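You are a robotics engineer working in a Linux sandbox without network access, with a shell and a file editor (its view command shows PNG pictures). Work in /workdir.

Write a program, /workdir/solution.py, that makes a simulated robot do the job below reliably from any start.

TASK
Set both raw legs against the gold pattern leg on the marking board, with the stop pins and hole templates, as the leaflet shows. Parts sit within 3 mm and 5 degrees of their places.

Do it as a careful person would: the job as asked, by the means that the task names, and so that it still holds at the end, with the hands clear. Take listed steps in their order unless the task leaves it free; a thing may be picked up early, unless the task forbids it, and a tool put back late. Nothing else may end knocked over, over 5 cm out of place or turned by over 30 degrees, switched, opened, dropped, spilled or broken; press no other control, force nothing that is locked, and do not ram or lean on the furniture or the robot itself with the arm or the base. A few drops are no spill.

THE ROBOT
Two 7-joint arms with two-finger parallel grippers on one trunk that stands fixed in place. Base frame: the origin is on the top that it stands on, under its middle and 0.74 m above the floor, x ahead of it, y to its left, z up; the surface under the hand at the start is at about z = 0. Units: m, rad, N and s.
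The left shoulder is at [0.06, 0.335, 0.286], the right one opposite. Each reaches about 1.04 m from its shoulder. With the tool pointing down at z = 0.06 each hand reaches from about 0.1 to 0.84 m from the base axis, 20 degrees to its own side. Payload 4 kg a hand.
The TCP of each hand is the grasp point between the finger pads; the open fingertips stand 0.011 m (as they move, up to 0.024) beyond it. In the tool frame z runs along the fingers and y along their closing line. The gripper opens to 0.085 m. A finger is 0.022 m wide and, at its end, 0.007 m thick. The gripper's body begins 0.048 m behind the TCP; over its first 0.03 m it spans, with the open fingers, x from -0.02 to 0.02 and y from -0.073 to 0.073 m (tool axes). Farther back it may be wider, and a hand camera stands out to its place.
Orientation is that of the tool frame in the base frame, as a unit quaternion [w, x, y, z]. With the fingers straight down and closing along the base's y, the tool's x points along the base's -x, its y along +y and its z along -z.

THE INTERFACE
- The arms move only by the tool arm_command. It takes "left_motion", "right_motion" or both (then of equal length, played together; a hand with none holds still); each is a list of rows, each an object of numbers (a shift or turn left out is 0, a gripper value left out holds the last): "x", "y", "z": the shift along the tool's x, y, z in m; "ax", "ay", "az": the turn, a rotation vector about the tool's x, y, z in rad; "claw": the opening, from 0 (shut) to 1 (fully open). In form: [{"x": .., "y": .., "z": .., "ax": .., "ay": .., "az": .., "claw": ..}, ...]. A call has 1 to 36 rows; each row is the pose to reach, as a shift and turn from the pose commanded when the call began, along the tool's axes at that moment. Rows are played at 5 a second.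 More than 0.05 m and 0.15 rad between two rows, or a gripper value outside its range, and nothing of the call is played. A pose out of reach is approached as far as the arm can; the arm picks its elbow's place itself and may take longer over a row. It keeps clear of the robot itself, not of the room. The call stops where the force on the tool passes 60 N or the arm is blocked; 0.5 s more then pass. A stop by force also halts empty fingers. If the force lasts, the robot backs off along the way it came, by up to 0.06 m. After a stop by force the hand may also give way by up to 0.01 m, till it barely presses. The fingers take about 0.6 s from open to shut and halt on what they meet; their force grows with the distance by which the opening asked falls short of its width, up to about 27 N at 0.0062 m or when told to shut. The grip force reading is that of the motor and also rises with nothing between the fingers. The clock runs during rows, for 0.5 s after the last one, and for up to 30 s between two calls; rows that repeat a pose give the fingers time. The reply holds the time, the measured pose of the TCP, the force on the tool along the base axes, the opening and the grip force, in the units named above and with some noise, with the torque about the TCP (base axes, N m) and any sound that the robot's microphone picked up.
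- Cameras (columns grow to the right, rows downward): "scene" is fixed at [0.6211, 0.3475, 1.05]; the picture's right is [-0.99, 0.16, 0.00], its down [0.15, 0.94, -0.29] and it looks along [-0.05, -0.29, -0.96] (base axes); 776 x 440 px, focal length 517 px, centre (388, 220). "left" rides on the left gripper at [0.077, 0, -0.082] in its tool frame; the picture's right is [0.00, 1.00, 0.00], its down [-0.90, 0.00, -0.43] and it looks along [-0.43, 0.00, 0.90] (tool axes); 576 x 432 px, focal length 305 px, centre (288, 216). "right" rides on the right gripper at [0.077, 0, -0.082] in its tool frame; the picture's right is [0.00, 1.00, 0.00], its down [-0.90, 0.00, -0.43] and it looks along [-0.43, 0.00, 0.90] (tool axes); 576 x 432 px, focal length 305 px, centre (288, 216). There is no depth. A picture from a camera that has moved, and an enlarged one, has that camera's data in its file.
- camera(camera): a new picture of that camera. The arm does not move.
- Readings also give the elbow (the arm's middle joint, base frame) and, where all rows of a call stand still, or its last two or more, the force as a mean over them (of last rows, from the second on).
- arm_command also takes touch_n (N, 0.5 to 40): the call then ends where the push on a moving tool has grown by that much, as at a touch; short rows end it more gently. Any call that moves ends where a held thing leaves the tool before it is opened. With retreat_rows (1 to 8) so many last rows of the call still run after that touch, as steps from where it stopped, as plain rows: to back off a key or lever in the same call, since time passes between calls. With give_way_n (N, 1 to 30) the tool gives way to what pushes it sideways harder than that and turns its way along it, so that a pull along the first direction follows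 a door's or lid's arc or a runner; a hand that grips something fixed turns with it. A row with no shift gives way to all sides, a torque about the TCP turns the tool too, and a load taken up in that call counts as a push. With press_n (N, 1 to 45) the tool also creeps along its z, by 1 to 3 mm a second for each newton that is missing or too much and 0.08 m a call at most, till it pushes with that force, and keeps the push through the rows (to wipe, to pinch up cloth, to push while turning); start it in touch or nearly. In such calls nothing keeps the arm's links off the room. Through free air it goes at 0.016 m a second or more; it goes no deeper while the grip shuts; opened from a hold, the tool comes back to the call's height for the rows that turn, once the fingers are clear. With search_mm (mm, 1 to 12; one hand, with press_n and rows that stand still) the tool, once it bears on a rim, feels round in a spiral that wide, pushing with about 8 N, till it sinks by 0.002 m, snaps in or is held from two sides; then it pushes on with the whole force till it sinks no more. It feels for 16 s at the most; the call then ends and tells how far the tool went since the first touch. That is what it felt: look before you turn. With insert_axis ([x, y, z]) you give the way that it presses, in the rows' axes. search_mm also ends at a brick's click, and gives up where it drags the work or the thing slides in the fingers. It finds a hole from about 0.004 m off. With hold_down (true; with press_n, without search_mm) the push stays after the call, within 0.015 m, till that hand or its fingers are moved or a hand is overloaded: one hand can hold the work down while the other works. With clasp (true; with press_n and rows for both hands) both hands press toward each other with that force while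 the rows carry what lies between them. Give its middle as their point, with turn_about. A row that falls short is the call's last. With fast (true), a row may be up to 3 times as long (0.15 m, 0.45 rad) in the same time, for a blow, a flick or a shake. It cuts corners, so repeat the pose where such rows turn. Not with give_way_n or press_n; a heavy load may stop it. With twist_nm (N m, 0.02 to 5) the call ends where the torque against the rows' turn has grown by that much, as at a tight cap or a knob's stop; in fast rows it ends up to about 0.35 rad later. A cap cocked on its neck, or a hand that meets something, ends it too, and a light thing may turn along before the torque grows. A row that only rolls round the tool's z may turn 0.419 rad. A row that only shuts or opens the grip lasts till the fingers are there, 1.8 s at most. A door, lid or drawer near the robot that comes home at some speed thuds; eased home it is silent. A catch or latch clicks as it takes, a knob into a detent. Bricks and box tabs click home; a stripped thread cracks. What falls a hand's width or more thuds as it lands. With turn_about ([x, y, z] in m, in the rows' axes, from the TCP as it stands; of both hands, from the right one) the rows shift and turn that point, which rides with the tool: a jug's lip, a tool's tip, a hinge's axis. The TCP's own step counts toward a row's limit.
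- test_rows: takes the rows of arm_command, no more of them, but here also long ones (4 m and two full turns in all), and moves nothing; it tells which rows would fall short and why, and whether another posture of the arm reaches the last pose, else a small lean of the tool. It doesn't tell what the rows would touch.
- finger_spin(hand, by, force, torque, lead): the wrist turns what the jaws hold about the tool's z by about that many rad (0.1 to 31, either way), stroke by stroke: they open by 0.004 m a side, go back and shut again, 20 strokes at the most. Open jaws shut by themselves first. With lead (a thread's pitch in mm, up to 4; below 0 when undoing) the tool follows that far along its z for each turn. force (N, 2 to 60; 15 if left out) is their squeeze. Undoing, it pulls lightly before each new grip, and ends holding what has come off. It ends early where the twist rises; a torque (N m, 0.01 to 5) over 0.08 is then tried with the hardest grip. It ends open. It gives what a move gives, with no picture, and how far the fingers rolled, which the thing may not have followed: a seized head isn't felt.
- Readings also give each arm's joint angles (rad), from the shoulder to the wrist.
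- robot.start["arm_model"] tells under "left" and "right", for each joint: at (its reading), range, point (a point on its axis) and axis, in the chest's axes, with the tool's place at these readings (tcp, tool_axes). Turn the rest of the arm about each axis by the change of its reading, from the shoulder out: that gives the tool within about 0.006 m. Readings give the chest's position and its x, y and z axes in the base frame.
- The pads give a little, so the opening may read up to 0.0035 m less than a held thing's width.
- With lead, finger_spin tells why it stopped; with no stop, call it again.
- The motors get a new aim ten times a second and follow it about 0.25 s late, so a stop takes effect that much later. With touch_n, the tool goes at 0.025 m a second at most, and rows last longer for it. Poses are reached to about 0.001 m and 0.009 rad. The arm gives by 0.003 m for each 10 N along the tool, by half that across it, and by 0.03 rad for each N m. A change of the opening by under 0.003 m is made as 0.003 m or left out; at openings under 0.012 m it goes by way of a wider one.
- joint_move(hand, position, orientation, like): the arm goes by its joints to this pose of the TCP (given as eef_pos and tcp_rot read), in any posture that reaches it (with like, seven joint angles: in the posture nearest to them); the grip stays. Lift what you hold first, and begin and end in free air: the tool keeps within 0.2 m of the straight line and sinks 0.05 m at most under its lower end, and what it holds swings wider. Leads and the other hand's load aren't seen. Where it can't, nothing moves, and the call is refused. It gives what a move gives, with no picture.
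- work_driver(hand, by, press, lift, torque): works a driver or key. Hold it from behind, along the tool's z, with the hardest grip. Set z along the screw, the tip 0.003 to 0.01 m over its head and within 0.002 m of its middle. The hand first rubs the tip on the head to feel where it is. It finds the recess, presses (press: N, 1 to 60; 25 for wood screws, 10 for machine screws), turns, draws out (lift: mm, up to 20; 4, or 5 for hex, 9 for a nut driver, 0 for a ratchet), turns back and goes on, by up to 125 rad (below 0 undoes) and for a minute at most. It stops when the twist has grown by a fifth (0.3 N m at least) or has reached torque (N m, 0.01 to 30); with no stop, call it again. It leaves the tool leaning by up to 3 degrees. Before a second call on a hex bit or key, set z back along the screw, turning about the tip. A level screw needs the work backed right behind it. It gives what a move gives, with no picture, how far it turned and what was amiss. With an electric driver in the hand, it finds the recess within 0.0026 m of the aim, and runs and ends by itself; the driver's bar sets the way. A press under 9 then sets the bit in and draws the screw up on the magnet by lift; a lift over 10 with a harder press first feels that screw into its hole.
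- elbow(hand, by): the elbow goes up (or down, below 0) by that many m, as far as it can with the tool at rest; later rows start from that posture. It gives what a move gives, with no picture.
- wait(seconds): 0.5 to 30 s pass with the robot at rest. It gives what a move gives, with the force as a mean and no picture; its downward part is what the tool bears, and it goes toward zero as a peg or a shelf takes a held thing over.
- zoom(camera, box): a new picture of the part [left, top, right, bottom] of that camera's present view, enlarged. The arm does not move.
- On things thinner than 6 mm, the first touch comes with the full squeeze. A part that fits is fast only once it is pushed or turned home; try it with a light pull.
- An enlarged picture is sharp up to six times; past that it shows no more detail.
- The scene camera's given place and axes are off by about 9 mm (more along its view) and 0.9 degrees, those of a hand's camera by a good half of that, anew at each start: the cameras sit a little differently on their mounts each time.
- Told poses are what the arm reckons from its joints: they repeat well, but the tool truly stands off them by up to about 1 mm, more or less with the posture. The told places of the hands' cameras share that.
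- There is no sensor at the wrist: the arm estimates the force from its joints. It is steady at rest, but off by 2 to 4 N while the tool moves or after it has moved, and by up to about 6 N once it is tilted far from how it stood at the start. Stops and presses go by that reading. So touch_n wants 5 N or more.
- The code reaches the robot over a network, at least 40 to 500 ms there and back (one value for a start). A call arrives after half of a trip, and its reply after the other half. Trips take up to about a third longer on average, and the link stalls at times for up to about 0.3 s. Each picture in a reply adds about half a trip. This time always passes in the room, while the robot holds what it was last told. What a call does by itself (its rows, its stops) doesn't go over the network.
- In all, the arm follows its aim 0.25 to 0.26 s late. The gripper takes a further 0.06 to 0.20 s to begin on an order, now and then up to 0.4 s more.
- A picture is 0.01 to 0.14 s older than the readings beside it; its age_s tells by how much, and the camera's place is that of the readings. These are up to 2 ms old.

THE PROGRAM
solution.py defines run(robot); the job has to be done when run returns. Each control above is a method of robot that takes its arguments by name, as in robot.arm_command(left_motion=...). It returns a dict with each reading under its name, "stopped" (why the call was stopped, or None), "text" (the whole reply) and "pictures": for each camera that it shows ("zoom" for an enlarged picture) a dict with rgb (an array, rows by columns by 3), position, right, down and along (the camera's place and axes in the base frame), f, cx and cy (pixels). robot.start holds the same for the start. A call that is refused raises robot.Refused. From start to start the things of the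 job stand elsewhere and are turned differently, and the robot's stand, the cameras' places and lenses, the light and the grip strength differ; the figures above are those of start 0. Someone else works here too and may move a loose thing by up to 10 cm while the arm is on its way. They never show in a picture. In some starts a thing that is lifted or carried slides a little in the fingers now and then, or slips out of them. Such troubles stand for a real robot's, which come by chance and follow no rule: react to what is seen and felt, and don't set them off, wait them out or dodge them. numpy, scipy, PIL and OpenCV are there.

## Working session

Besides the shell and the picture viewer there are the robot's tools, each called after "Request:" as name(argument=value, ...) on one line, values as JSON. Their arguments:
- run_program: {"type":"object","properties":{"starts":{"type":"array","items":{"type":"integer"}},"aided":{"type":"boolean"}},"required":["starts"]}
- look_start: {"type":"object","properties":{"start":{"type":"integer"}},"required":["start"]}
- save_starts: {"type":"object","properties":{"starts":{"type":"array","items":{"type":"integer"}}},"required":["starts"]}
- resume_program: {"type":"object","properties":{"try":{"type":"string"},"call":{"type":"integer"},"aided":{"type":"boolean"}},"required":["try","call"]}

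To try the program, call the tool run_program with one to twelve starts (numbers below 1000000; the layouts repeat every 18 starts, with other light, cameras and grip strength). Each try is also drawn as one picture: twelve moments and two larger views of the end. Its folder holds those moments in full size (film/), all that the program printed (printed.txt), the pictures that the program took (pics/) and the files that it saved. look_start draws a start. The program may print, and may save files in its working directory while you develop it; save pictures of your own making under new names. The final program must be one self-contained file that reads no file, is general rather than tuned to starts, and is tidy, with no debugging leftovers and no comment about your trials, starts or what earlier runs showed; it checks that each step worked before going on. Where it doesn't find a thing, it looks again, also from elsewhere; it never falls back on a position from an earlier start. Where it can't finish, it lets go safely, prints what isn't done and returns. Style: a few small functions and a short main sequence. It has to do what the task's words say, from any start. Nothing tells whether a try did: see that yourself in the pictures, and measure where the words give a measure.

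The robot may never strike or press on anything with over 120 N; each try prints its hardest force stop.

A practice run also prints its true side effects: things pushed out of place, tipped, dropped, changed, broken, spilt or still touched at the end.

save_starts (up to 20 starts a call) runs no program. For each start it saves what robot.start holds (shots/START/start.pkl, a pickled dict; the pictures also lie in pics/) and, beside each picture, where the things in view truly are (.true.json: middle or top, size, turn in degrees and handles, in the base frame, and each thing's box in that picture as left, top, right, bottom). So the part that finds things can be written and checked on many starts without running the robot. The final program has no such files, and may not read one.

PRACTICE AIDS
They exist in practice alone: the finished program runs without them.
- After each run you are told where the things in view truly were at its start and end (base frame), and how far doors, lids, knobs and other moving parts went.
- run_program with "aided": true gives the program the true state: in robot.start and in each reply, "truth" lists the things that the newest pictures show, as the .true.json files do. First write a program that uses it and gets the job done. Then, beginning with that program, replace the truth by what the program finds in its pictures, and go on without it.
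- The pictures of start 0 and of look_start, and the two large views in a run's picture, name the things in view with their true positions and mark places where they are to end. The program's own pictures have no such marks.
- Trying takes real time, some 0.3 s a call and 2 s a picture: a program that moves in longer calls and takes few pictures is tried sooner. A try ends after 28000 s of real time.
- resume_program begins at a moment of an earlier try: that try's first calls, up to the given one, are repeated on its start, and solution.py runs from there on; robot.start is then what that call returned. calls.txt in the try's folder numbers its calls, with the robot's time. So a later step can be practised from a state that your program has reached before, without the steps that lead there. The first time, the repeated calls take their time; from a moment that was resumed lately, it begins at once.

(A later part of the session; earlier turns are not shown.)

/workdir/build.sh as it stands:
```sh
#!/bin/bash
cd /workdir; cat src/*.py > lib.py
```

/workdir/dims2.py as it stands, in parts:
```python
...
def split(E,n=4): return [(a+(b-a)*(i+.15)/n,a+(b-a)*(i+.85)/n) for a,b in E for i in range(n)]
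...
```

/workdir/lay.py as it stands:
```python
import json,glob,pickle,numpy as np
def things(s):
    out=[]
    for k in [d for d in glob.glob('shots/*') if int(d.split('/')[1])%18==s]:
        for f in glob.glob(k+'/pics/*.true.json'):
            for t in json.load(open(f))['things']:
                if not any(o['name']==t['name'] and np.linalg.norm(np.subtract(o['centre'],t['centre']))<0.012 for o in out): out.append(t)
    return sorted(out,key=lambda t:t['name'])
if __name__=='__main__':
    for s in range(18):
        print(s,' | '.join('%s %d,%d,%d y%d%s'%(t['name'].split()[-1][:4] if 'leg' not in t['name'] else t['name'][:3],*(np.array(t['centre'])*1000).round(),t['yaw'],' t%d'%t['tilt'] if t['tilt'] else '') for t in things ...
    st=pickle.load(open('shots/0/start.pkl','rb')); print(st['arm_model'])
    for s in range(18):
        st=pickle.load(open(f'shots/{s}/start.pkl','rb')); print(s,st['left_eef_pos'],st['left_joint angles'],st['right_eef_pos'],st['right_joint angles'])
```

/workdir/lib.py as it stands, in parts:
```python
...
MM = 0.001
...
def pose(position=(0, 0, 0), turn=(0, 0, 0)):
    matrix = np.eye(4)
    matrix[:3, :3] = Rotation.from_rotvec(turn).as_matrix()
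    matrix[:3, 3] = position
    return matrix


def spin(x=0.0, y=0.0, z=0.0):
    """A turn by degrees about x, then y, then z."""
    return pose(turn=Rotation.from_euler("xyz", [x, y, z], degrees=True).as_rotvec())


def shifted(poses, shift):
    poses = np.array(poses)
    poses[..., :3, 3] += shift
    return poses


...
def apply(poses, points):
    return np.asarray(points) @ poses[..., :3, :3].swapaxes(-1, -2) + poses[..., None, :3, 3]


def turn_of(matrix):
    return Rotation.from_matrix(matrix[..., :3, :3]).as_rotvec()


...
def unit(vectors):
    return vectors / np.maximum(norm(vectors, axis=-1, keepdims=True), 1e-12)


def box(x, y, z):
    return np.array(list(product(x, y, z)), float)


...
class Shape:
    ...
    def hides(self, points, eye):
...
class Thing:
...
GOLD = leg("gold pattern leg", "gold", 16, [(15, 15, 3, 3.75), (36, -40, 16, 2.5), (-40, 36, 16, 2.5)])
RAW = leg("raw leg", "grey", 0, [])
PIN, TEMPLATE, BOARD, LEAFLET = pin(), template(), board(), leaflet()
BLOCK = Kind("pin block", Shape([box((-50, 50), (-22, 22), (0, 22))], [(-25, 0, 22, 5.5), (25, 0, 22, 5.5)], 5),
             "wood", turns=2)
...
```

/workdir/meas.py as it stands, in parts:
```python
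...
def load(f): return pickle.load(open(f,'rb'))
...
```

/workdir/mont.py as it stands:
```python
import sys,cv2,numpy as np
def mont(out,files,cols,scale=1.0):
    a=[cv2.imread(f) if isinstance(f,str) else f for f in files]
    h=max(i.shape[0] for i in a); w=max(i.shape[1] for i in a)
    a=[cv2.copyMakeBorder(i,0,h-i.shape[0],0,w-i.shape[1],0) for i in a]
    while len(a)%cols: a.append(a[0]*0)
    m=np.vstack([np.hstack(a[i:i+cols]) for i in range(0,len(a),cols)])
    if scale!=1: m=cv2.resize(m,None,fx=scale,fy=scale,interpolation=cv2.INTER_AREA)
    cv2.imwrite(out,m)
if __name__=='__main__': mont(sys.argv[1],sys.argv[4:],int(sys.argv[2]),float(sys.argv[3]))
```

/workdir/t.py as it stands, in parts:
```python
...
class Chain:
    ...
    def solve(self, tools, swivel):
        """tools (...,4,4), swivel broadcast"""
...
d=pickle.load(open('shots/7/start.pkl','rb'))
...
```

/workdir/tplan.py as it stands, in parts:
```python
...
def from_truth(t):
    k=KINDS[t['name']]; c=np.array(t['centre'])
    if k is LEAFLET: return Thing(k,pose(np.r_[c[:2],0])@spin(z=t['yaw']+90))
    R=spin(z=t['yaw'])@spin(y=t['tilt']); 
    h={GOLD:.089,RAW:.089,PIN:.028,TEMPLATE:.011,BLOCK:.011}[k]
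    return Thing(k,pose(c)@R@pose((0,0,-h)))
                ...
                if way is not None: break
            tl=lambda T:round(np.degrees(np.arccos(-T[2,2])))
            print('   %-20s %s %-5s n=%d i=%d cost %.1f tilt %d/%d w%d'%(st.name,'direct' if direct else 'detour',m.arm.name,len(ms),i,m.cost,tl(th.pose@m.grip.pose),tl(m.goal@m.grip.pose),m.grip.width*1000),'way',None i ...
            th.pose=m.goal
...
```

```bash
cd /workdir && sed -i 's/np.arccos(-T\[2,2\])/np.arccos(min(1,-T[2,2]))/; s/round(way\[:,2,3\].max()-way\[0,2,3\],3)/int(1000*(way[:,2,3].max()-way[0,2,3]))/' tplan.py && time python3 tplan.py | cut -c1-110
```

```text
== layout 0 [0.564 0.016]
   gold pattern leg     direct left  n=64 i=0 cost 1.8 tilt 15/15 w16 way (26, 24) t 0.1 0.6
   left raw leg         detour right n=12 i=0 cost 9.2 tilt 30/30 w16 way (48, 51) t 1.7 0.6
   left raw leg         direct left  n=2 i=0 cost 4.0 tilt 0/0 w16 way (31, 31) t 0.0 0.7
   far raw leg          detour left  n=12 i=0 cost 11.6 tilt 60/60 w16 way (44, 9) t 1.5 0.9
   far raw leg          direct left  n=2 i=0 cost 4.6 tilt 0/0 w16 way (44, 53) t 0.0 0.3
   left stop pin        direct left  n=245 i=0 cost 2.1 tilt 0/0 w16 way (51, 127) t 0.5 0.2
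   far stop pin         direct right n=334 i=0 cost 2.4 tilt 15/15 w16 way (49, 96) t 0.5 0.2
   near hole template   direct right n=7 i=0 cost 2.7 tilt 0/0 w41 way (27, 21) t 0.0 0.5
   right hole template  direct right n=4 i=0 cost 3.5 tilt 15/15 w41 way (31, 51) t 0.0 0.7
== layout 1 [0.337 0.018]
   gold pattern leg     direct right n=55 i=0 cost 1.5 tilt 0/0 w16 way (23, 24) t 0.1 0.5
   left raw leg         direct left  n=3 i=0 cost 4.4 tilt 0/0 w16 way (25, 27) t 0.0 0.6
   far raw leg          direct left  n=2 i=0 cost 4.5 tilt 0/0 w16 way (37, 41) t 0.0 0.6
   left stop pin        direct left  n=218 i=0 cost 2.4 tilt 15/15 w16 way (56, 102) t 0.4 0.2
   far stop pin         direct left  n=153 i=0 cost 2.7 tilt 15/15 w16 way (60, 147) t 0.3 0.2
   near hole template   direct right n=3 i=0 cost 3.4 tilt 0/0 w41 way (59, 102) t 0.0 0.5
   right hole template  direct right n=5 i=0 cost 4.1 tilt 15/15 w41 way (31, 43) t 0.0 0.7
== layout 2 [ 0.313 -0.171]
   gold pattern leg     direct right n=36 i=0 cost 1.8 tilt 15/15 w16 way (20, 16) t 0.1 0.4
   left raw leg         direct left  n=3 i=0 cost 4.0 tilt 0/0 w16 way (28, 24) t 0.1 0.5
   far raw leg          direct right n=3 i=0 cost 5.1 tilt 0/0 w16 way (39, 32) t 0.1 0.7
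   left stop pin        direct left  n=215 i=0 cost 2.9 tilt 15/15 w16 way (55, 124) t 0.2 0.2
   far stop pin         direct right n=317 i=0 cost 2.2 tilt 15/15 w16 way (37, 15) t 0.4 0.5
   near hole template   detour right n=12 i=0 cost 7.3 tilt 0/0 w41 way (53, 80) t 1.5 0.4
   near hole template   direct left  n=2 i=0 cost 2.9 tilt 0/0 w41 way (40, 96) t 0.0 0.3
== layout 3 [ 0.354 -0.114]
   gold pattern leg     direct right n=33 i=0 cost 2.0 tilt 0/0 w16 way (25, 35) t 0.1 0.5
   left raw leg         direct right n=4 i=0 cost 3.6 tilt 0/0 w16 way (24, 23) t 0.1 0.4
   left stop pin        direct left  n=262 i=0 cost 2.5 tilt 15/15 w16 way (50, 124) t 0.3 0.2
   far stop pin         direct right n=188 i=0 cost 2.4 tilt 15/15 w16 way (39, 13) t 0.3 0.6
   near hole template   detour left  n=12 i=0 cost 8.0 tilt 15/15 w18 way (69, 158) t 0.8 0.4
   near hole template   direct left  n=9 i=0 cost 3.1 tilt 0/0 w41 way (74, 158) t 0.0 0.2
   right hole template  direct right n=5 i=0 cost 4.2 tilt 15/15 w41 way (31, 26) t 0.0 0.5
== layout 4 [ 0.346 -0.158]
   gold pattern leg     direct right n=33 i=0 cost 2.1 tilt 0/0 w16 way (29, 60) t 0.0 0.3
   left raw leg         direct right n=3 i=0 cost 4.2 tilt 0/0 w16 way (35, 22) t 0.1 0.6
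   far raw leg          direct left  n=1 i=0 cost 4.2 tilt 0/0 w16 way (38, 18) t 0.0 0.6
   left stop pin        direct left  n=374 i=0 cost 2.4 tilt 15/15 w16 way (36, 70) t 0.3 0.2
   far stop pin         direct left  n=196 i=0 cost 2.4 tilt 15/15 w16 way (44, 133) t 0.2 0.2
   near hole template   detour right n=12 i=0 cost 8.6 tilt 30/30 w41 way (33, 45) t 0.8 0.2
   near hole template   direct left  n=6 i=0 cost 3.1 tilt 0/0 w41 way (45, 45) t 0.0 0.9
   right hole template  detour right n=12 i=0 cost 6.5 tilt 0/0 w41 way (33, 14) t 0.7 0.5
   right hole template  direct right n=6 i=0 cost 3.2 tilt 0/0 w41 way (23, 35) t 0.0 0.6
== layout 5 [ 0.503 -0.049]
   gold pattern leg     direct left  n=60 i=0 cost 2.0 tilt 0/0 w16 way (29, 32) t 0.1 0.6
   left raw leg         detour left  n=12 i=0 cost 7.1 tilt 15/15 w16 way (19, 0) t 2.0 0.4
   left raw leg         direct left  n=2 i=0 cost 4.1 tilt 0/0 w16 way (22, 23) t 0.1 0.6
   far raw leg          detour right n=12 i=0 cost 10.0 tilt 45/45 w16 way (31, 1) t 1.9 0.5
   far raw leg          direct left  n=2 i=0 cost 4.8 tilt 0/0 w16 way (36, 89) t 0.0 0.3
   left stop pin        direct left  n=329 i=0 cost 2.1 tilt 0/0 w16 way (36, 78) t 0.5 0.2
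   far stop pin         direct right n=343 i=0 cost 2.3 tilt 0/0 w16 way (47, 104) t 0.4 0.2
   near hole template   direct right n=2 i=0 cost 3.2 tilt 0/0 w41 way (35, 19) t 0.0 0.8
   right hole template  direct right n=1 i=0 cost 9.1 tilt 0/0 w41 way (29, 33) t 0.0 0.7
== layout 6 [-0.132 -0.822]
   gold pattern leg NONE [ 0.432 -0.35   0.   ]
   left raw leg         direct right n=22 i=5 cost 2.2 tilt 0/0 w16 way None t 0.1 5.4
   far raw leg NONE [3.91000000e-01 1.43000000e-01 1.38777878e-17]
   left stop pin        direct right n=2 i=0 cost 7.8 tilt 60/60 w16 way (40, 1) t 0.0 0.6
   far stop pin NONE [ 0.324 -0.441  0.008]
   near hole template   detour right n=12 i=0 cost 9.4 tilt 30/30 w18 way (23, 15) t 2.1 0.5
   near hole template   direct right n=2 i=0 cost 4.1 tilt 15/15 w41 way (34, 34) t 0.0 0.7
   right hole template NONE [ 0.374 -0.56   0.   ]
== layout 7 [ 0.303 -0.028]
   gold pattern leg     direct right n=36 i=0 cost 2.1 tilt 0/0 w16 way (35, 56) t 0.1 0.8
   left raw leg         direct left  n=4 i=0 cost 4.0 tilt 0/0 w16 way (26, 27) t 0.1 0.6
   far raw leg          direct left  n=1 i=0 cost 4.8 tilt 0/0 w16 way (39, 13) t 0.0 0.7
   left stop pin        direct left  n=265 i=0 cost 2.5 tilt 15/15 w16 way (49, 99) t 0.4 0.2
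   far stop pin         direct left  n=173 i=0 cost 2.4 tilt 15/15 w16 way (48, 119) t 0.3 0.3
   near hole template   direct right n=1 i=0 cost 4.1 tilt 15/15 w41 way (47, 75) t 0.0 0.5
   right hole template  detour right n=12 i=0 cost 7.9 tilt 30/30 w18 way (29, 6) t 0.9 0.6
   right hole template  direct left  n=1 i=0 cost 2.6 tilt 0/0 w41 way (18, 17) t 0.0 0.5
== layout 8 [ 0.346 -0.043]
   gold pattern leg     direct right n=42 i=0 cost 1.7 tilt 0/0 w16 way (33, 55) t 0.1 0.4
   left raw leg         direct right n=3 i=0 cost 4.1 tilt 0/0 w16 way (28, 17) t 0.1 0.6
   far raw leg          direct left  n=2 i=0 cost 4.4 tilt 0/0 w16 way (41, 12) t 0.0 0.8
   left stop pin        direct left  n=394 i=0 cost 2.3 tilt 0/0 w16 way (44, 133) t 0.5 0.2
   far stop pin         direct left  n=401 i=0 cost 2.0 tilt 0/0 w16 way (28, 27) t 0.5 0.3
   near hole template   direct left  n=7 i=0 cost 3.3 tilt 0/0 w41 way (50, 52) t 0.0 1.0
   right hole template  direct right n=3 i=0 cost 6.6 tilt 45/45 w41 way (29, 57) t 0.0 0.3
== layout 9 [-0.139  0.278]
   gold pattern leg NONE [ 0.445 -0.246  0.   ]
   left raw leg         direct right n=1 i=0 cost 4.2 tilt 15/15 w16 way None t 0.0 0.6
   far raw leg NONE [0.498 0.332 0.   ]
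   left stop pin        direct left  n=2 i=1 cost 4.7 tilt 30/30 w16 way None t 0.1 1.2
   far stop pin NONE [ 0.25051444 -0.30865735  0.008     ]
   near hole template NONE [ 0.286 -0.358  0.   ]
   right hole template NONE [ 0.486 -0.363  0.   ]
== layout 10 [0.317 0.101]
   gold pattern leg     direct right n=54 i=0 cost 1.6 tilt 0/0 w16 way (24, 27) t 0.1 0.4
   left raw leg         direct left  n=2 i=0 cost 3.7 tilt 0/0 w16 way (26, 22) t 0.0 0.5
   far raw leg          direct left  n=1 i=0 cost 5.8 tilt 0/0 w16 way (45, 32) t 0.0 0.9
   left stop pin        direct right n=317 i=0 cost 2.6 tilt 15/15 w16 way (42, 73) t 0.4 0.3
   far stop pin         direct left  n=243 i=0 cost 2.3 tilt 0/0 w16 way (57, 93) t 0.3 0.2
   near hole template   direct right n=5 i=0 cost 3.2 tilt 0/0 w41 way (56, 133) t 0.0 0.4
   right hole template  direct left  n=3 i=0 cost 3.0 tilt 0/0 w41 way (30, 21) t 0.0 0.6
== layout 11 [ 0.298 -0.236]
   gold pattern leg     direct right n=30 i=0 cost 1.9 tilt 15/15 w16 way (26, 16) t 0.1 0.6
   left raw leg         direct right n=4 i=0 cost 4.6 tilt 0/0 w16 way (37, 26) t 0.1 0.9
   far raw leg          direct left  n=3 i=0 cost 5.2 tilt 0/0 w16 way (41, 5) t 0.1 0.9
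   left stop pin        direct left  n=66 i=0 cost 2.9 tilt 15/15 w16 way (42, 86) t 0.1 0.3
   far stop pin         direct right n=212 i=0 cost 2.6 tilt 15/15 w16 way (26, 38) t 0.3 0.5
   near hole template   detour right n=12 i=0 cost 8.4 tilt 30/30 w41 way (70, 166) t 1.5 0.3
   near hole template   direct left  n=1 i=0 cost 2.9 tilt 0/0 w41 way (20, 34) t 0.0 0.5
   right hole template  direct right n=5 i=0 cost 3.7 tilt 15/15 w41 way (27, 21) t 0.0 0.6
== layout 12 [0.351 0.016]
   gold pattern leg     direct right n=51 i=0 cost 1.6 tilt 0/0 w16 way (17, 18) t 0.1 0.4
   left raw leg         direct left  n=2 i=0 cost 4.1 tilt 0/0 w16 way (35, 23) t 0.0 0.7
   far raw leg          direct left  n=2 i=0 cost 5.2 tilt 0/0 w16 way (39, 43) t 0.0 0.8
   left stop pin        direct left  n=302 i=0 cost 2.3 tilt 0/0 w16 way (42, 105) t 0.4 0.2
   far stop pin         direct left  n=261 i=0 cost 2.1 tilt 0/0 w16 way (67, 74) t 0.4 0.2
   near hole template   direct right n=4 i=0 cost 3.5 tilt 0/0 w41 way (39, 33) t 0.0 0.8
   right hole template  detour left  n=12 i=0 cost 6.3 tilt 15/15 w41 way (14, 2) t 1.0 0.3
   right hole template  direct left  n=2 i=0 cost 3.3 tilt 0/0 w41 way (30, 36) t 0.0 0.7
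== layout 13 [ 0.339 -0.198]
   gold pattern leg     direct right n=24 i=0 cost 2.3 tilt 0/0 w16 way (36, 45) t 0.1 0.7
   left raw leg         direct right n=4 i=0 cost 4.3 tilt 0/0 w16 way (34, 22) t 0.1 0.8
   far raw leg          direct left  n=4 i=0 cost 4.7 tilt 0/0 w16 way (34, 23) t 0.1 0.3
   left stop pin        direct left  n=251 i=0 cost 2.7 tilt 15/15 w16 way (38, 87) t 0.4 0.2
   far stop pin         direct right n=302 i=0 cost 2.5 tilt 15/15 w16 way (28, 26) t 0.4 0.6
   near hole template   detour right n=12 i=0 cost 7.7 tilt 15/15 w41 way (92, 192) t 1.3 0.4
   near hole template   direct left  n=3 i=0 cost 3.2 tilt 0/0 w41 way (39, 77) t 0.0 0.3
   right hole template  direct right n=6 i=0 cost 3.2 tilt 0/0 w41 way (27, 30) t 0.0 0.7
== layout 14 [ 0.371 -0.134]
   gold pattern leg     direct right n=36 i=0 cost 1.7 tilt 0/0 w16 way (28, 25) t 0.1 0.5
   left raw leg         direct left  n=4 i=0 cost 3.9 tilt 0/0 w16 way (27, 26) t 0.1 0.6
   far raw leg          direct left  n=1 i=0 cost 4.3 tilt 0/0 w16 way (43, 13) t 0.0 0.8
   left stop pin        direct left  n=278 i=0 cost 2.2 tilt 15/15 w16 way (42, 76) t 0.4 0.2
   far stop pin         direct left  n=123 i=0 cost 2.7 tilt 15/15 w16 way (44, 67) t 0.2 0.4
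   near hole template   detour left  n=12 i=0 cost 7.0 tilt 15/15 w18 way (23, 17) t 0.9 0.6
   near hole template   direct left  n=3 i=0 cost 3.1 tilt 0/0 w41 way (29, 24) t 0.0 0.8
   right hole template  direct right n=1 i=0 cost 4.1 tilt 0/0 w41 way (40, 46) t 0.0 0.9
== layout 15 [ 0.369 -0.258]
   gold pattern leg     direct right n=27 i=0 cost 1.9 tilt 0/0 w16 way (24, 29) t 0.1 0.5
   left raw leg         direct right n=4 i=0 cost 3.7 tilt 0/0 w16 way (21, 19) t 0.1 0.5
   far raw leg          direct right n=1 i=0 cost 5.4 tilt 0/0 w16 way (44, 28) t 0.1 0.7
   left stop pin NONE [ 0.21989345 -0.30844036  0.008     ]
   far stop pin         direct right n=106 i=0 cost 3.0 tilt 15/15 w16 way (38, 57) t 0.2 0.5
   near hole template   detour right n=12 i=0 cost 7.2 tilt 0/0 w41 way (57, 60) t 1.6 0.3
   near hole template   direct left  n=2 i=0 cost 2.8 tilt 0/0 w41 way (27, 27) t 0.0 0.5
   right hole template  direct right n=4 i=0 cost 3.7 tilt 0/0 w41 way (33, 27) t 0.0 0.7
== layout 16 [ 0.34  -0.073]
   gold pattern leg     direct right n=33 i=0 cost 1.5 tilt 0/0 w16 way (31, 17) t 0.1 0.7
   left raw leg         direct left  n=3 i=0 cost 4.4 tilt 0/0 w16 way (38, 28) t 0.1 0.8
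   far raw leg          direct left  n=2 i=0 cost 4.9 tilt 0/0 w16 way (46, 34) t 0.1 0.9
   left stop pin NONE [ 0.21570137 -0.20571764  0.008     ]
   far stop pin         direct left  n=385 i=0 cost 2.3 tilt 15/15 w16 way (33, 45) t 0.4 0.3
   near hole template   direct right n=3 i=0 cost 3.7 tilt 0/0 w41 way (43, 22) t 0.0 0.7
   right hole template  direct right n=6 i=0 cost 3.5 tilt 15/15 w41 way (45, 41) t 0.0 0.8
== layout 17 [ 0.362 -0.195]
   gold pattern leg     direct right n=33 i=0 cost 2.0 tilt 0/0 w16 way (27, 59) t 0.1 0.4
   left raw leg         direct right n=4 i=0 cost 4.0 tilt 0/0 w16 way (25, 18) t 0.1 0.5
   far raw leg          direct left  n=3 i=0 cost 4.6 tilt 0/0 w16 way (37, 15) t 0.1 0.7
   left stop pin        direct right n=311 i=0 cost 2.4 tilt 15/15 w16 way (34, 27) t 0.3 0.2
   far stop pin         direct right n=2 i=0 cost 7.9 tilt 45/45 w16 way (50, 47) t 0.0 0.2
   near hole template   direct right n=1 i=0 cost 3.9 tilt 0/0 w41 way (59, 66) t 0.0 0.4
   right hole template  direct right n=5 i=0 cost 4.1 tilt 15/15 w41 way (40, 54) t 0.0 0.8
real	4m24.580s
user	4m23.246s
sys	0m0.213s
```

```bash
cd /workdir
cat > colstat.py <<'E'
from lib import *
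import pickle,json,glob,cv2
from tplan import from_truth
np.set_printoptions(precision=2,suppress=True,linewidth=170)
for s in list(range(18))+[18,23,25,27,36,1000]:
    st=pickle.load(open(f'shots/{s}/start.pkl','rb'))
    for cam in ('left','right'):
        p=st['pictures'][cam]; L=np.log(cv2.GaussianBlur(p['rgb'].astype('f4'),(0,0),0.8)+8)
        im=np.dstack([L.mean(2),L[...,0]-L[...,1],L[...,1]-L[...,2]])
        px=im[::3,::3].reshape(-1,3); w=px[(px[:,1]>0.06)&(px[:,2]>0.1)]
        if len(w)<200: print(s,cam,'no wood'); continue
        wood=np.median(w,0)
        out=f'{s} {cam[0]} wood{wood} '
        R=np.array([p['right'],p['down'],p['along']]).T
        for t in json.load(open(f'shots/{s}/pics/000_{cam}.true.json'))['things']:
            th=from_truth(t); X=apply(th.pose,th.kind.shape.inner); d=(X-p['position'])@R
            uv=(d[:,:2]/d[:,2:]*p['f']+[p['cx'],p['cy']]).astype(int); ok=(uv>=0).all(1)&(uv<[576,432]).all(1)&(d[:,2]>0)
            if ok.mean()>0.9 and t['name']!='leaflet': out+=t['name'].split()[-1 if 'leg' not in t['name'] else 0][:4]+str(np.median(im[uv[ok,1],uv[ok,0]],0)-wood)
        b=px[(px[:,1]-px[:,1].clip(-9,wood[1]-0.4)<=0)&(px[:,2]<wood[2]-0.3)]
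        if len(b)>300: out+=' blue'+str(np.median(b,0)-wood)
        print(out)
E
python3 colstat.py
```

```text
0 l wood[4.48 0.2  0.25] pin[-0.42 -0.02 -0.07]temp[-0.51  0.32 -0.03]pin[-0.32 -0.   -0.03] blue[ 0.07 -0.49 -0.43]
0 r wood[4.42 0.21 0.26] gold[ 0.58 -0.1   0.09] blue[ 0.31 -0.43 -0.41]
1 l wood[4.42 0.19 0.27] raw[-0.51 -0.2  -0.21] blue[ 0.35 -0.43 -0.41]
1 r wood[4.75 0.13 0.23] gold[ 0.39 -0.11  0.07]temp[ 0.19  0.25 -0.12] blue[-0.02 -0.48 -0.42]
2 l wood[4.46 0.26 0.34] gold[ 0.06 -0.07  0.16]raw[-0.29 -0.16 -0.17]raw[ 0.51 -0.18 -0.25] blue[ 0.22 -0.43 -0.42]
2 r wood[4.55 0.25 0.34] pin[-1.24 -0.17 -0.18]temp[-1.2  -0.17 -0.17]
3 l wood[4.71 0.27 0.25]  blue[ 0.2  -0.43 -0.37]
3 r wood[4.69 0.24 0.24] 
4 l wood[4.5  0.22 0.29] raw[-0.11 -0.2  -0.23]pin[-0.75 -0.06 -0.11]raw[-0.39 -0.19 -0.21] blue[ 0.18 -0.45 -0.43]
4 r wood[4.63 0.23 0.29] gold[-0.07 -0.07  0.2 ]pin[-1.11 -0.08 -0.14]temp[-0.51  0.62 -0.01] blue[-0.19 -0.46 -0.4 ]
5 l wood[4.69 0.19 0.3 ] raw[-0.36 -0.16 -0.18]pin[-0.76 -0.09 -0.11]pin[ 0.18 -0.18 -0.23] blue[ 0.15 -0.49 -0.44]
5 r wood[4.39 0.19 0.27]  blue[ 0.28 -0.44 -0.42]
6 l wood[4.74 0.16 0.17] raw[-0.31 -0.08 -0.1 ] blue[ 0.13 -0.43 -0.39]
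6 r wood[4.68 0.24 0.23] gold[-0.13 -0.05  0.2 ]pin[-0.94  0.02  0.  ]temp[ 0.25  0.31 -0.12]bloc[0.16 0.01 0.04]
7 l wood[4.6  0.22 0.29]  blue[-0.01 -0.45 -0.36]
7 r wood[4.6  0.21 0.3 ] 
8 l wood[4.45 0.18 0.28]  blue[ 0.22 -0.44 -0.41]
8 r wood[4.58 0.13 0.28] gold[ 0.25 -0.09  0.12]
9 l wood[4.31 0.24 0.26] raw[-0.46 -0.2  -0.21] blue[ 0.28 -0.45 -0.4 ]
9 r wood[4.55 0.12 0.21] gold[ 0.1  -0.09  0.17]temp[ 0.38  0.2  -0.16]pin[-0.16 -0.05 -0.08]temp[ 0.    0.44 -0.06]bloc[0.19 0.01 0.05] blue[ 0.01 -0.5  -0.43]
10 l wood[4.44 0.24 0.27] raw[-0.26 -0.11 -0.11] blue[ 0.31 -0.43 -0.4 ]
10 r wood[4.66 0.2  0.27] gold[ 0.07 -0.09  0.14]temp[ 0.05  0.34 -0.06]temp[ 0.2   0.32 -0.15] blue[ 0.14 -0.45 -0.43]
11 l wood[4.21 0.22 0.31]  blue[ 0.53 -0.42 -0.4 ]
11 r wood[4.67 0.23 0.32] gold[ 0.03 -0.08  0.15]temp[-0.22  0.38 -0.03] blue[-0.05 -0.49 -0.44]
12 l wood[4.46 0.24 0.32] raw[-0.44 -0.18 -0.2 ] blue[ 0.2  -0.43 -0.42]
12 r wood[4.61 0.23 0.3 ] gold[ 0.15 -0.09  0.12]temp[ 0.23  0.36 -0.14]bloc[0.06 0.02 0.06] blue[ 0.15 -0.45 -0.43]
13 l wood[4.34 0.24 0.3 ] raw[-0.37 -0.2  -0.22] blue[ 0.21 -0.43 -0.42]
13 r wood[4.59 0.24 0.31] gold[-0.19 -0.07  0.22]pin[-0.11 -0.   -0.02]temp[ 0.07  0.07 -0.05]pin[-0.1  -0.01 -0.03]temp[-0.45  0.54 -0.  ] blue[-0.12 -0.46 -0.42]
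14 l wood[4.4  0.24 0.33] raw[-0.1  -0.14 -0.16] blue[ 0.16 -0.45 -0.44]
14 r wood[4.69 0.23 0.3 ] gold[-0.06 -0.06  0.23]temp[ 0.33  0.26 -0.14] blue[ 0.02 -0.43 -0.39]
15 l wood[4.6  0.24 0.28] raw[-0.22 -0.18 -0.19]raw[-0.39 -0.11 -0.14] blue[ 0.06 -0.44 -0.43]
15 r wood[4.73 0.23 0.26] gold[ 0.17 -0.09  0.14]temp[-0.44  0.53 -0.03]temp[-0.19  0.29  0.01] blue[-0.08 -0.44 -0.39]
16 l wood[4.61 0.16 0.2 ] raw[-0.25 -0.19 -0.21] blue[ 0.12 -0.45 -0.4 ]
16 r wood[4.9  0.19 0.24] gold[-0.17 -0.06  0.21]pin[-0.72 -0.02 -0.05]temp[ 0.12  0.27 -0.11]temp[ 0.33  0.18 -0.13] blue[-0.04 -0.43 -0.4 ]
17 l wood[4.47 0.24 0.33]  blue[ 0.36 -0.42 -0.41]
17 r wood[4.8  0.23 0.29] gold[ 0.15 -0.07  0.18]pin[-1.07 -0.04 -0.08]temp[-0.05  0.26 -0.01]
18 l wood[4.73 0.19 0.23] raw[-1.4  -0.14 -0.15]pin[-0.19 -0.02 -0.05] blue[ 0.12 -0.46 -0.39]
18 r wood[4.72 0.19 0.23] gold[ 0.56 -0.11  0.05]raw[-0.2  -0.17 -0.19]pin[-0.14 -0.02 -0.04]bloc[0.32 0.01 0.06] blue[ 0.19 -0.42 -0.38]
23 l wood[4.7  0.23 0.25] raw[-0.22 -0.13 -0.14]pin[-0.18 -0.07 -0.09]pin[-0.13 -0.05 -0.08] blue[ 0.06 -0.46 -0.4 ]
23 r wood[4.7  0.19 0.24] raw[-1.09 -0.16 -0.14]pin[-1.35 -0.03 -0.05] blue[ 0.18 -0.42 -0.38]
25 l wood[4.36 0.22 0.26]  blue[-0.06 -0.47 -0.4 ]
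25 r wood[4.48 0.24 0.27] gold[ 0.22 -0.09  0.16]temp[ 0.18  0.21 -0.16] blue[ 0.12 -0.45 -0.43]
27 l wood[4.33 0.2  0.33] gold[ 0.26 -0.09  0.17]raw[-0.18 -0.2  -0.27]raw[-0.41 -0.18 -0.2 ]bloc[0.2  0.02 0.07] blue[ 0.28 -0.45 -0.45]
27 r wood[4.48 0.25 0.36] gold[ 0.12 -0.08  0.18]temp[-0.17  0.38 -0.08] blue[ 0.21 -0.44 -0.43]
36 l wood[4.67 0.23 0.28] pin[-0.44 -0.1  -0.13]temp[-0.03  0.24 -0.04]pin[-0.07 -0.05 -0.06]bloc[0.26 0.02 0.06] blue[ 0.06 -0.46 -0.41]
36 r wood[4.62 0.23 0.27] gold[ 0.52 -0.11  0.08] blue[ 0.12 -0.43 -0.39]
1000 l wood[4.61 0.3  0.34] gold[ 0.25 -0.1   0.16]raw[-0.58 -0.17 -0.19] blue[ 0.28 -0.44 -0.42]
1000 r wood[4.51 0.24 0.32] gold[ 0.19 -0.1   0.14]temp[ 0.11  0.07 -0.06]temp[ 0.03  0.08 -0.07] blue[-0.06 -0.5  -0.46]
```

```bash
cd /workdir && cat > src/40_vision.py <<'E'


# ---------------------------------------------------------------- seeing

def tones(rgb):
    """Brightness, redness and yellowness, as logarithms so that shadows keep their colour."""
    red, green, blue = cv2.split(np.log(cv2.GaussianBlur(rgb.astype(np.float32), (0, 0), 0.8) + 10))
    return cv2.merge([(red + green + blue) / 3, red - green, green - blue])


def wood_tone(rgb):
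    pixels = tones(rgb)[::3, ::3].reshape(-1, 3)
    return np.median(pixels[(pixels[:, 1] > 0.08) & (pixels[:, 2] > 0.1)], axis=0)


def sample(image, pixels):
    flat = pixels.reshape(len(pixels), -1, 2).astype(np.float32)
    return cv2.remap(image, flat, None, cv2.INTER_LINEAR).reshape(pixels.shape[:-1] + image.shape[2:])


class View:
    """A picture from a hand camera, with what is known to be in the way of things in it."""

    def __init__(self, picture, mount, wood, fingers):
        axes = np.transpose([picture["right"], picture["down"], picture["along"]])
        self.pose = pose(picture["position"], turn_of(axes)) @ mount
        self.focal, self.centre = picture["f"], np.array([picture["cx"], picture["cy"]]) - 0.5
        self.size = np.array(picture["rgb"].shape[1::-1])
        self.image = tones(picture["rgb"]) - np.float32(wood)
        self.image[..., 0] -= np.median(self.image[..., 0])
        self.fingers = fingers

    @property
    def eye(self):
        return self.pose[:3, 3]

    def pixels(self, points):
        seen = (points - self.eye) @ self.pose[:3, :3]
        return seen[..., :2] / np.maximum(seen[..., 2:], 0.01) * self.focal + self.centre

    def scale(self, point):
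        """Pixels to a metre at that point."""
        return self.focal / norm(point - self.eye)

    def shows(self, points, things):
        pixels, sight, balls = self.pixels(points), unit(points - self.eye), self.fingers[:, :3] - self.eye
        along = np.minimum(sight @ balls.T, norm(points - self.eye, axis=1)[:, None])
        shown = (norm(sight[:, None] * along[..., None] - balls, axis=2) > self.fingers[:, 3] + MM).all(1)
        shown &= ((pixels > 3) & (pixels < self.size - 4)).all(1)
        for thing in things:
            back = inv(thing.pose)
            shown[shown] = ~thing.kind.shape.hides(apply(back, points[shown]), apply(back, self.eye)[0])
        return shown

    def outline(self, thing, things):
        """The edge bits of the thing that this picture should show."""
        bits = thing.kind.shape.outline(apply(inv(thing.pose), self.eye)[0])
        return bits[self.shows(apply(thing.pose, thing.kind.shape.at[bits]), things)]

    def colour(self, name):
        """How well each pixel has that colour, from 0 to 1."""
        light, red, yellow = cv2.split(self.image)
        grey = np.minimum((-red - yellow - 0.17) / 0.1, np.minimum(-yellow - 0.04, red + 0.36) / 0.05)
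        fits = {"blue": lambda: np.minimum(-red - 0.28, -yellow - 0.25) / 0.08,
                "gold": lambda: np.minimum(yellow - red - 0.1, -red - 0.01) / 0.05,
                "red": lambda: (red - 0.12) / 0.12,
                "grey": lambda: grey,
                "dark": lambda: np.minimum((-light - 0.35) / 0.4, np.minimum(0.08 - red, red + 0.36) / 0.08),
                "pale": lambda: np.minimum((light - 0.1) / 0.2, np.minimum(-red - 0.06, red + 0.36) / 0.05),
                "wood": lambda: np.minimum((light - 0.06) / 0.15, (0.09 - abs(red)) / 0.04)}
        return fits[name]().clip(0, 1)


EDGE_WEIGHTS = np.float32([1, 2, 2])


def edge_profiles(view, ends, reach):
    """For bits between two pixel ends: their middles, normals, and the edge strength along each normal."""
    middle, along = ends.mean(0), ends[1] - ends[0]
    normal = unit(along[:, ::-1] * (-1, 1))
    offsets = np.arange(-reach - 1, reach + 2)
    line = middle[:, None] + np.linspace(-0.45, 0.45, 5)[:, None] * along[:, None]
    values = sample(view.image, line[:, :, None] + offsets[:, None] * normal[:, None, None]).mean(1)
    return middle, normal, norm((values[:, 2:] - values[:, :-2]) * EDGE_WEIGHTS, axis=2)


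def match_edges(view, thing, bits, within):
    """The likeliest edge for each bit within about that distance: its pixel, normal and weight."""
    shape, sigma = thing.kind.shape, max(within * view.scale(thing.middle), 1.2)
    ends = view.pixels(apply(thing.pose, shape.at[bits] + shape.half[bits] * [[[-1]], [[1]]]))
    reach = int(2.5 * sigma) + 1
    middle, normal, strength = edge_profiles(view, ends, reach)
    before, here, after = strength[:, :-2], strength[:, 1:-1], strength[:, 2:]
    offsets = np.arange(1 - reach, reach) + 0.5 * (after - before) / np.maximum(2 * here - before - after, 1e-6)
    merit = ((here >= before) & (here > after)) * here**2 / (here**2 + 0.12**2) * np.exp(-0.5 * (offsets / sigma)**2)
    best = np.arange(len(bits)), (merit * here**0.3).argmax(1)
    length = np.minimum(norm(ends[1] - ends[0], axis=1) / view.scale(thing.middle) / (4 * MM), 1)
    return middle + normal * offsets[best][:, None].clip(-reach, reach), normal, merit[best], length


def fit(scene, spread, things, first):
    """Fit the numbers x, each about 0 +- spread, so that the (view, thing) pairs of scene(x) match the pictures."""
    x, spread = np.zeros(len(spread)), np.asarray(spread)
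    for turn, within in enumerate(np.geomspace(first, 0.3 * MM, 8)):
        pairs = scene(x)
        if turn % 3 == 0:
            bits = [view.outline(thing, things) for view, thing in pairs]
        edges = [match_edges(*pair, shown, within) if len(shown) else None for pair, shown in zip(pairs, bits)]
        if not any(edges):
            break

        def misses(x):
            return np.concatenate([
                ((view.pixels(apply(thing.pose, thing.kind.shape.at[shown])) - edge[0]) * edge[1]).sum(1)
                / max(0.5 * within * view.scale(thing.middle), 0.7)
                for (view, thing), shown, edge in zip(scene(x), bits, edges) if edge])

        miss, trust = misses(x), np.concatenate([edge[2] * edge[3] for edge in edges if edge])
        slopes = np.transpose([misses(x + step) - miss for step in np.diag(spread) / 100]) * 100
        step = np.zeros(len(x))
        for _ in range(5):
            weighted = slopes.T * trust / (1 + (miss + slopes @ step)**2) / 4
            step = -np.linalg.solve(weighted @ slopes + np.eye(len(x)), weighted @ miss + x / spread)
        x = x + step * spread
    return x


def nudged(thing, x):
    """The thing shifted by x[:3] and turned by x[3:] about its middle, along the base's axes."""
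    return Thing(thing.kind, pose(thing.middle + x[:3], x[3:]) @ shifted(thing.pose, -thing.middle))


def refine(views, thing, things, spread, first=2 * MM):
    x = fit(lambda x: [(view, nudged(thing, x)) for view in views], spread, things, first)
    return nudged(thing, x)


def quality(view, thing, things):
    """How well the thing's edges and colour show where it is thought to be, from 0 to 1."""
    shape, bits = thing.kind.shape, view.outline(thing, things)
    if len(bits) < 0.3 * len(shape.outline(apply(inv(thing.pose), view.eye)[0])):
        return 0.0
    _, _, merit, length = match_edges(view, thing, bits, 0.5 * MM)
    colour = sample(view.colour(thing.kind.colour), view.pixels(apply(thing.pose, shape.inner[bits]))).mean()
    return np.average(merit, weights=length) * min(1.0, colour / 0.4)


def edge_maps(view, step):
    """Edge strength for eight directions, spread out by the step in pixels."""
    image = cv2.GaussianBlur(view.image * EDGE_WEIGHTS, (0, 0), max(step / 4, 0.3))
    dx, dy = (cv2.Sobel(image, -1, k, 1 - k) * max(step / 4, 1) / 4 for k in (1, 0))
    strength = (dx * dx + dy * dy).sum(2)
    angle = np.arctan2(2 * (dx * dy).sum(2), (dx * dx - dy * dy).sum(2))
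    strength = strength / (strength + 0.15**2)
    wide = np.ones((int(step) | 1,) * 2)
    maps = np.array([cv2.GaussianBlur(cv2.dilate(strength * np.exp(4 * np.cos(angle - k * np.pi / 4) - 4), wide),
                                      (0, 0), step / 3) for k in range(8)])
    return maps - 0.5 * np.array([cv2.blur(one, (int(8 * step),) * 2) for one in maps])


def search(view, kind, rests, spot, reach, things):
    """Poses near the spot, in any of those rests and yaws, that suit the picture best."""
    shape = kind.shape
    step = max(shape.radius / 25, reach / 12)
    grid = box(*[np.arange(-reach, reach + MM / 10, step)] * 2, [0])
    edges, colour = edge_maps(view, max(step * view.scale(spot), 1)), view.colour(kind.colour)
    found = []
    for rest in rests:
        yaws = 360 / (kind.turns if rest[2, 2] > 0.9 else 1)
        for yaw in np.arange(0, yaws, np.degrees(2 * step / shape.radius)):
            at = spin(z=yaw) @ rest
            at = shifted(at, (spot - apply(at, shape.middle)[0]) * (1, 1, 0))
            bits = view.outline(Thing(kind, at), things)
            if len(bits) < 12:
                continue
            length = norm(shape.half[bits], axis=1).cumsum()
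            bits = bits[np.searchsorted(length, np.linspace(0, length[-1], 90))]
            points = apply(at, shape.at[bits])
            along = view.pixels(apply(at, shape.at[bits] + shape.half[bits])) - view.pixels(points)
            way = (np.arctan2(along[:, 1], along[:, 0]) * 8 / np.pi + 4).round().astype(int) % 8
            u, v = view.pixels(points + grid[:, None]).round().clip(0, view.size - 1).astype(int).transpose(2, 0, 1)
            inner = sample(colour, view.pixels(apply(at, shape.inner[bits[::2]]) + grid[:, None]))
            score = edges[way, v, u].mean(1) + 0.3 * inner.mean(1)
            found.append((score.max(), Thing(kind, shifted(at, grid[score.argmax()]))))
    return [thing for _, thing in sorted(found, key=lambda pair: -pair[0])[:6]], step


def spots(view, kind, centre, reach, things):
    """Places on the table, within reach of the centre, with a patch of the kind's colour and size."""
    cell = max(kind.shape.radius / 12, 3 * MM)
    axis = np.arange(-reach, reach, cell)
    points = box(axis, axis, [min(kind.shape.middle[2], 0.015)]) + centre * (1, 1, 0)
    colour = sample(view.colour(kind.colour), view.pixels(points).reshape(len(axis), -1, 2)).ravel()
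    colour[colour > 0] *= view.shows(points[colour > 0], things)
    size = np.ptp(kind.shape.corners, axis=0)[:2].mean() / cell
    near, far = (cv2.GaussianBlur(colour.reshape(len(axis), -1), (0, 0), size * k) for k in (0.35, 1.0))
    score = near - 0.8 * far
    peaks = np.flatnonzero((score == cv2.dilate(score, np.ones((int(size) | 1,) * 2))) & (score > 0.1))
    return points[peaks[np.argsort(-score.ravel()[peaks])]]
E
./build.sh
cat > dev.py <<'E'
from lib import *
import lib,pickle,glob,time,json
from mont import mont
np.set_printoptions(precision=3,suppress=True,linewidth=170)
def load(f): return pickle.load(open(f,'rb'))
def draw(view,rgb,things,others=(),col=(0,255,0),scale=1):
    im=np.ascontiguousarray(rgb[:,:,::-1]); im=cv2.resize(im,None,fx=scale,fy=scale,interpolation=cv2.INTER_CUBIC)
    for th in things:
        b=view.outline(th,list(others)); s=th.kind.shape
        if not len(b): continue
        e=(view.pixels(apply(th.pose,s.at[b]+0.6*s.half[b]*[[[-1]],[[1]]]))+.5)*scale-.5
        for p,q in zip(*e): cv2.line(im,tuple((p*16).astype(int)),tuple((q*16).astype(int)),col,1,cv2.LINE_AA,4)
    return im
def txt(im,t): cv2.putText(im,t,(4,16),0,0.55,(0,0,0),3); cv2.putText(im,t,(4,16),0,0.55,(0,255,255),1); return im
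def desc(th):
    p=th.pose; return '%s %s yaw %.1f tilt %.1f'%(th.kind.name,(th.middle*1000).round(1),np.degrees(np.arctan2(p[1,0],p[0,0])),np.degrees(np.arccos(min(1,p[2,2]))))
E
cat > t1.py <<'E'
from dev import *
mount=pose(np.array([-0.1,2.4,-9])*MM,np.array([2.7,4.4,3.6])*MM)
wood=wood_tone(load('runs/005_start7/p0.pkl')['rgb']); print(wood)
REST=[.01,.01,1e-4,1e-4,1e-4,.2]
out=[]
for f,kind,spot,reach in [('005/b0',BOARD,(.31,-.03,.01),.04),('005/g0',GOLD,(.42,-.21,.01),.04),('005/g1_z0',GOLD,(.42,-.21,.01),.04),('005/l0',RAW,(.41,.16,.01),.04),('005/l1_z0',RAW,(.41,.16,.01),.04),('005/t0_z0',TEMPLATE,(.31,-.45,.01),.02),('005/p0_z0',PIN,(.245,-.18,.01),.02),('005/p1',BLOCK,(.24,-.27,.01),.03),('006/raw2_pre',RAW,(.41,.32,.01),.04)]:
    p=load('runs/%s_start7/%s.pkl'%tuple(f.split('/'))); m=mount if '/l' not in f and 'raw' not in f else np.eye(4)
    v=View(p,m,wood,np.zeros((0,4))); t=time.time()
    c,step=search(v,kind,kind.rests,np.array(spot),reach,[]); t1=time.time()
    r=[refine([v],x,[],REST,step) for x in c]; q=[quality(v,x,[]) for x in r]
    b=r[int(np.argmax(q))]; print(f,desc(b),np.array(q),'%.1f %.1f'%(t1-t,time.time()-t1))
    out.append(txt(draw(v,p['rgb'],[b]),f))
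mont('v/a.png',out,3)
E
python3 t1.py
```

```text
[4.736 0.199 0.277]
005/b0 marking board [294.5 -45.9  13. ] yaw -0.0 tilt 0.0 [0.573 0.571 0.486 0.535 0.523 0.486] 0.3 0.1
005/g0 gold pattern leg [ 433.4 -224.    89. ] yaw 14.1 tilt 0.0 [0.881 0.881 0.554 0.881 0.504 0.554] 0.6 0.1
005/g1_z0 gold pattern leg [ 433.3 -224.5   89. ] yaw 13.8 tilt 0.0 [0.773 0.773 0.777 0.372 0.778 0.332] 0.8 0.1
005/l0 raw leg [399.  178.1  89. ] yaw -162.8 tilt 0.0 [0.696 0.696 0.343 0.369 0.342 0.374] 0.6 0.1
005/l1_z0 raw leg [396.3 178.   89. ] yaw -162.8 tilt 0.0 [0.712 0.712 0.711 0.712 0.425 0.246] 0.8 0.1
005/t0_z0 hole template [ 303.8 -445.8   11. ] yaw -24.4 tilt 0.0 [0.922 0.708 0.709 0.693 0.921 0.446] 1.6 0.1
005/p0_z0 stop pin [ 249.5 -189.2   28. ] yaw 6.6 tilt 0.0 [0.765 0.767 0.763 0.769 0.769 0.34 ] 0.4 0.1
005/p1 pin block [ 228.9 -279.9   11. ] yaw 90.0 tilt 0.0 [0.54  0.54  0.54  0.54  0.282 0.349] 0.2 0.1
006/raw2_pre raw leg [402.5 339.6  89. ] yaw 89.6 tilt 0.0 [0.578 0.578 0.328 0.579 0.322 0.27 ] 0.8 0.1
```

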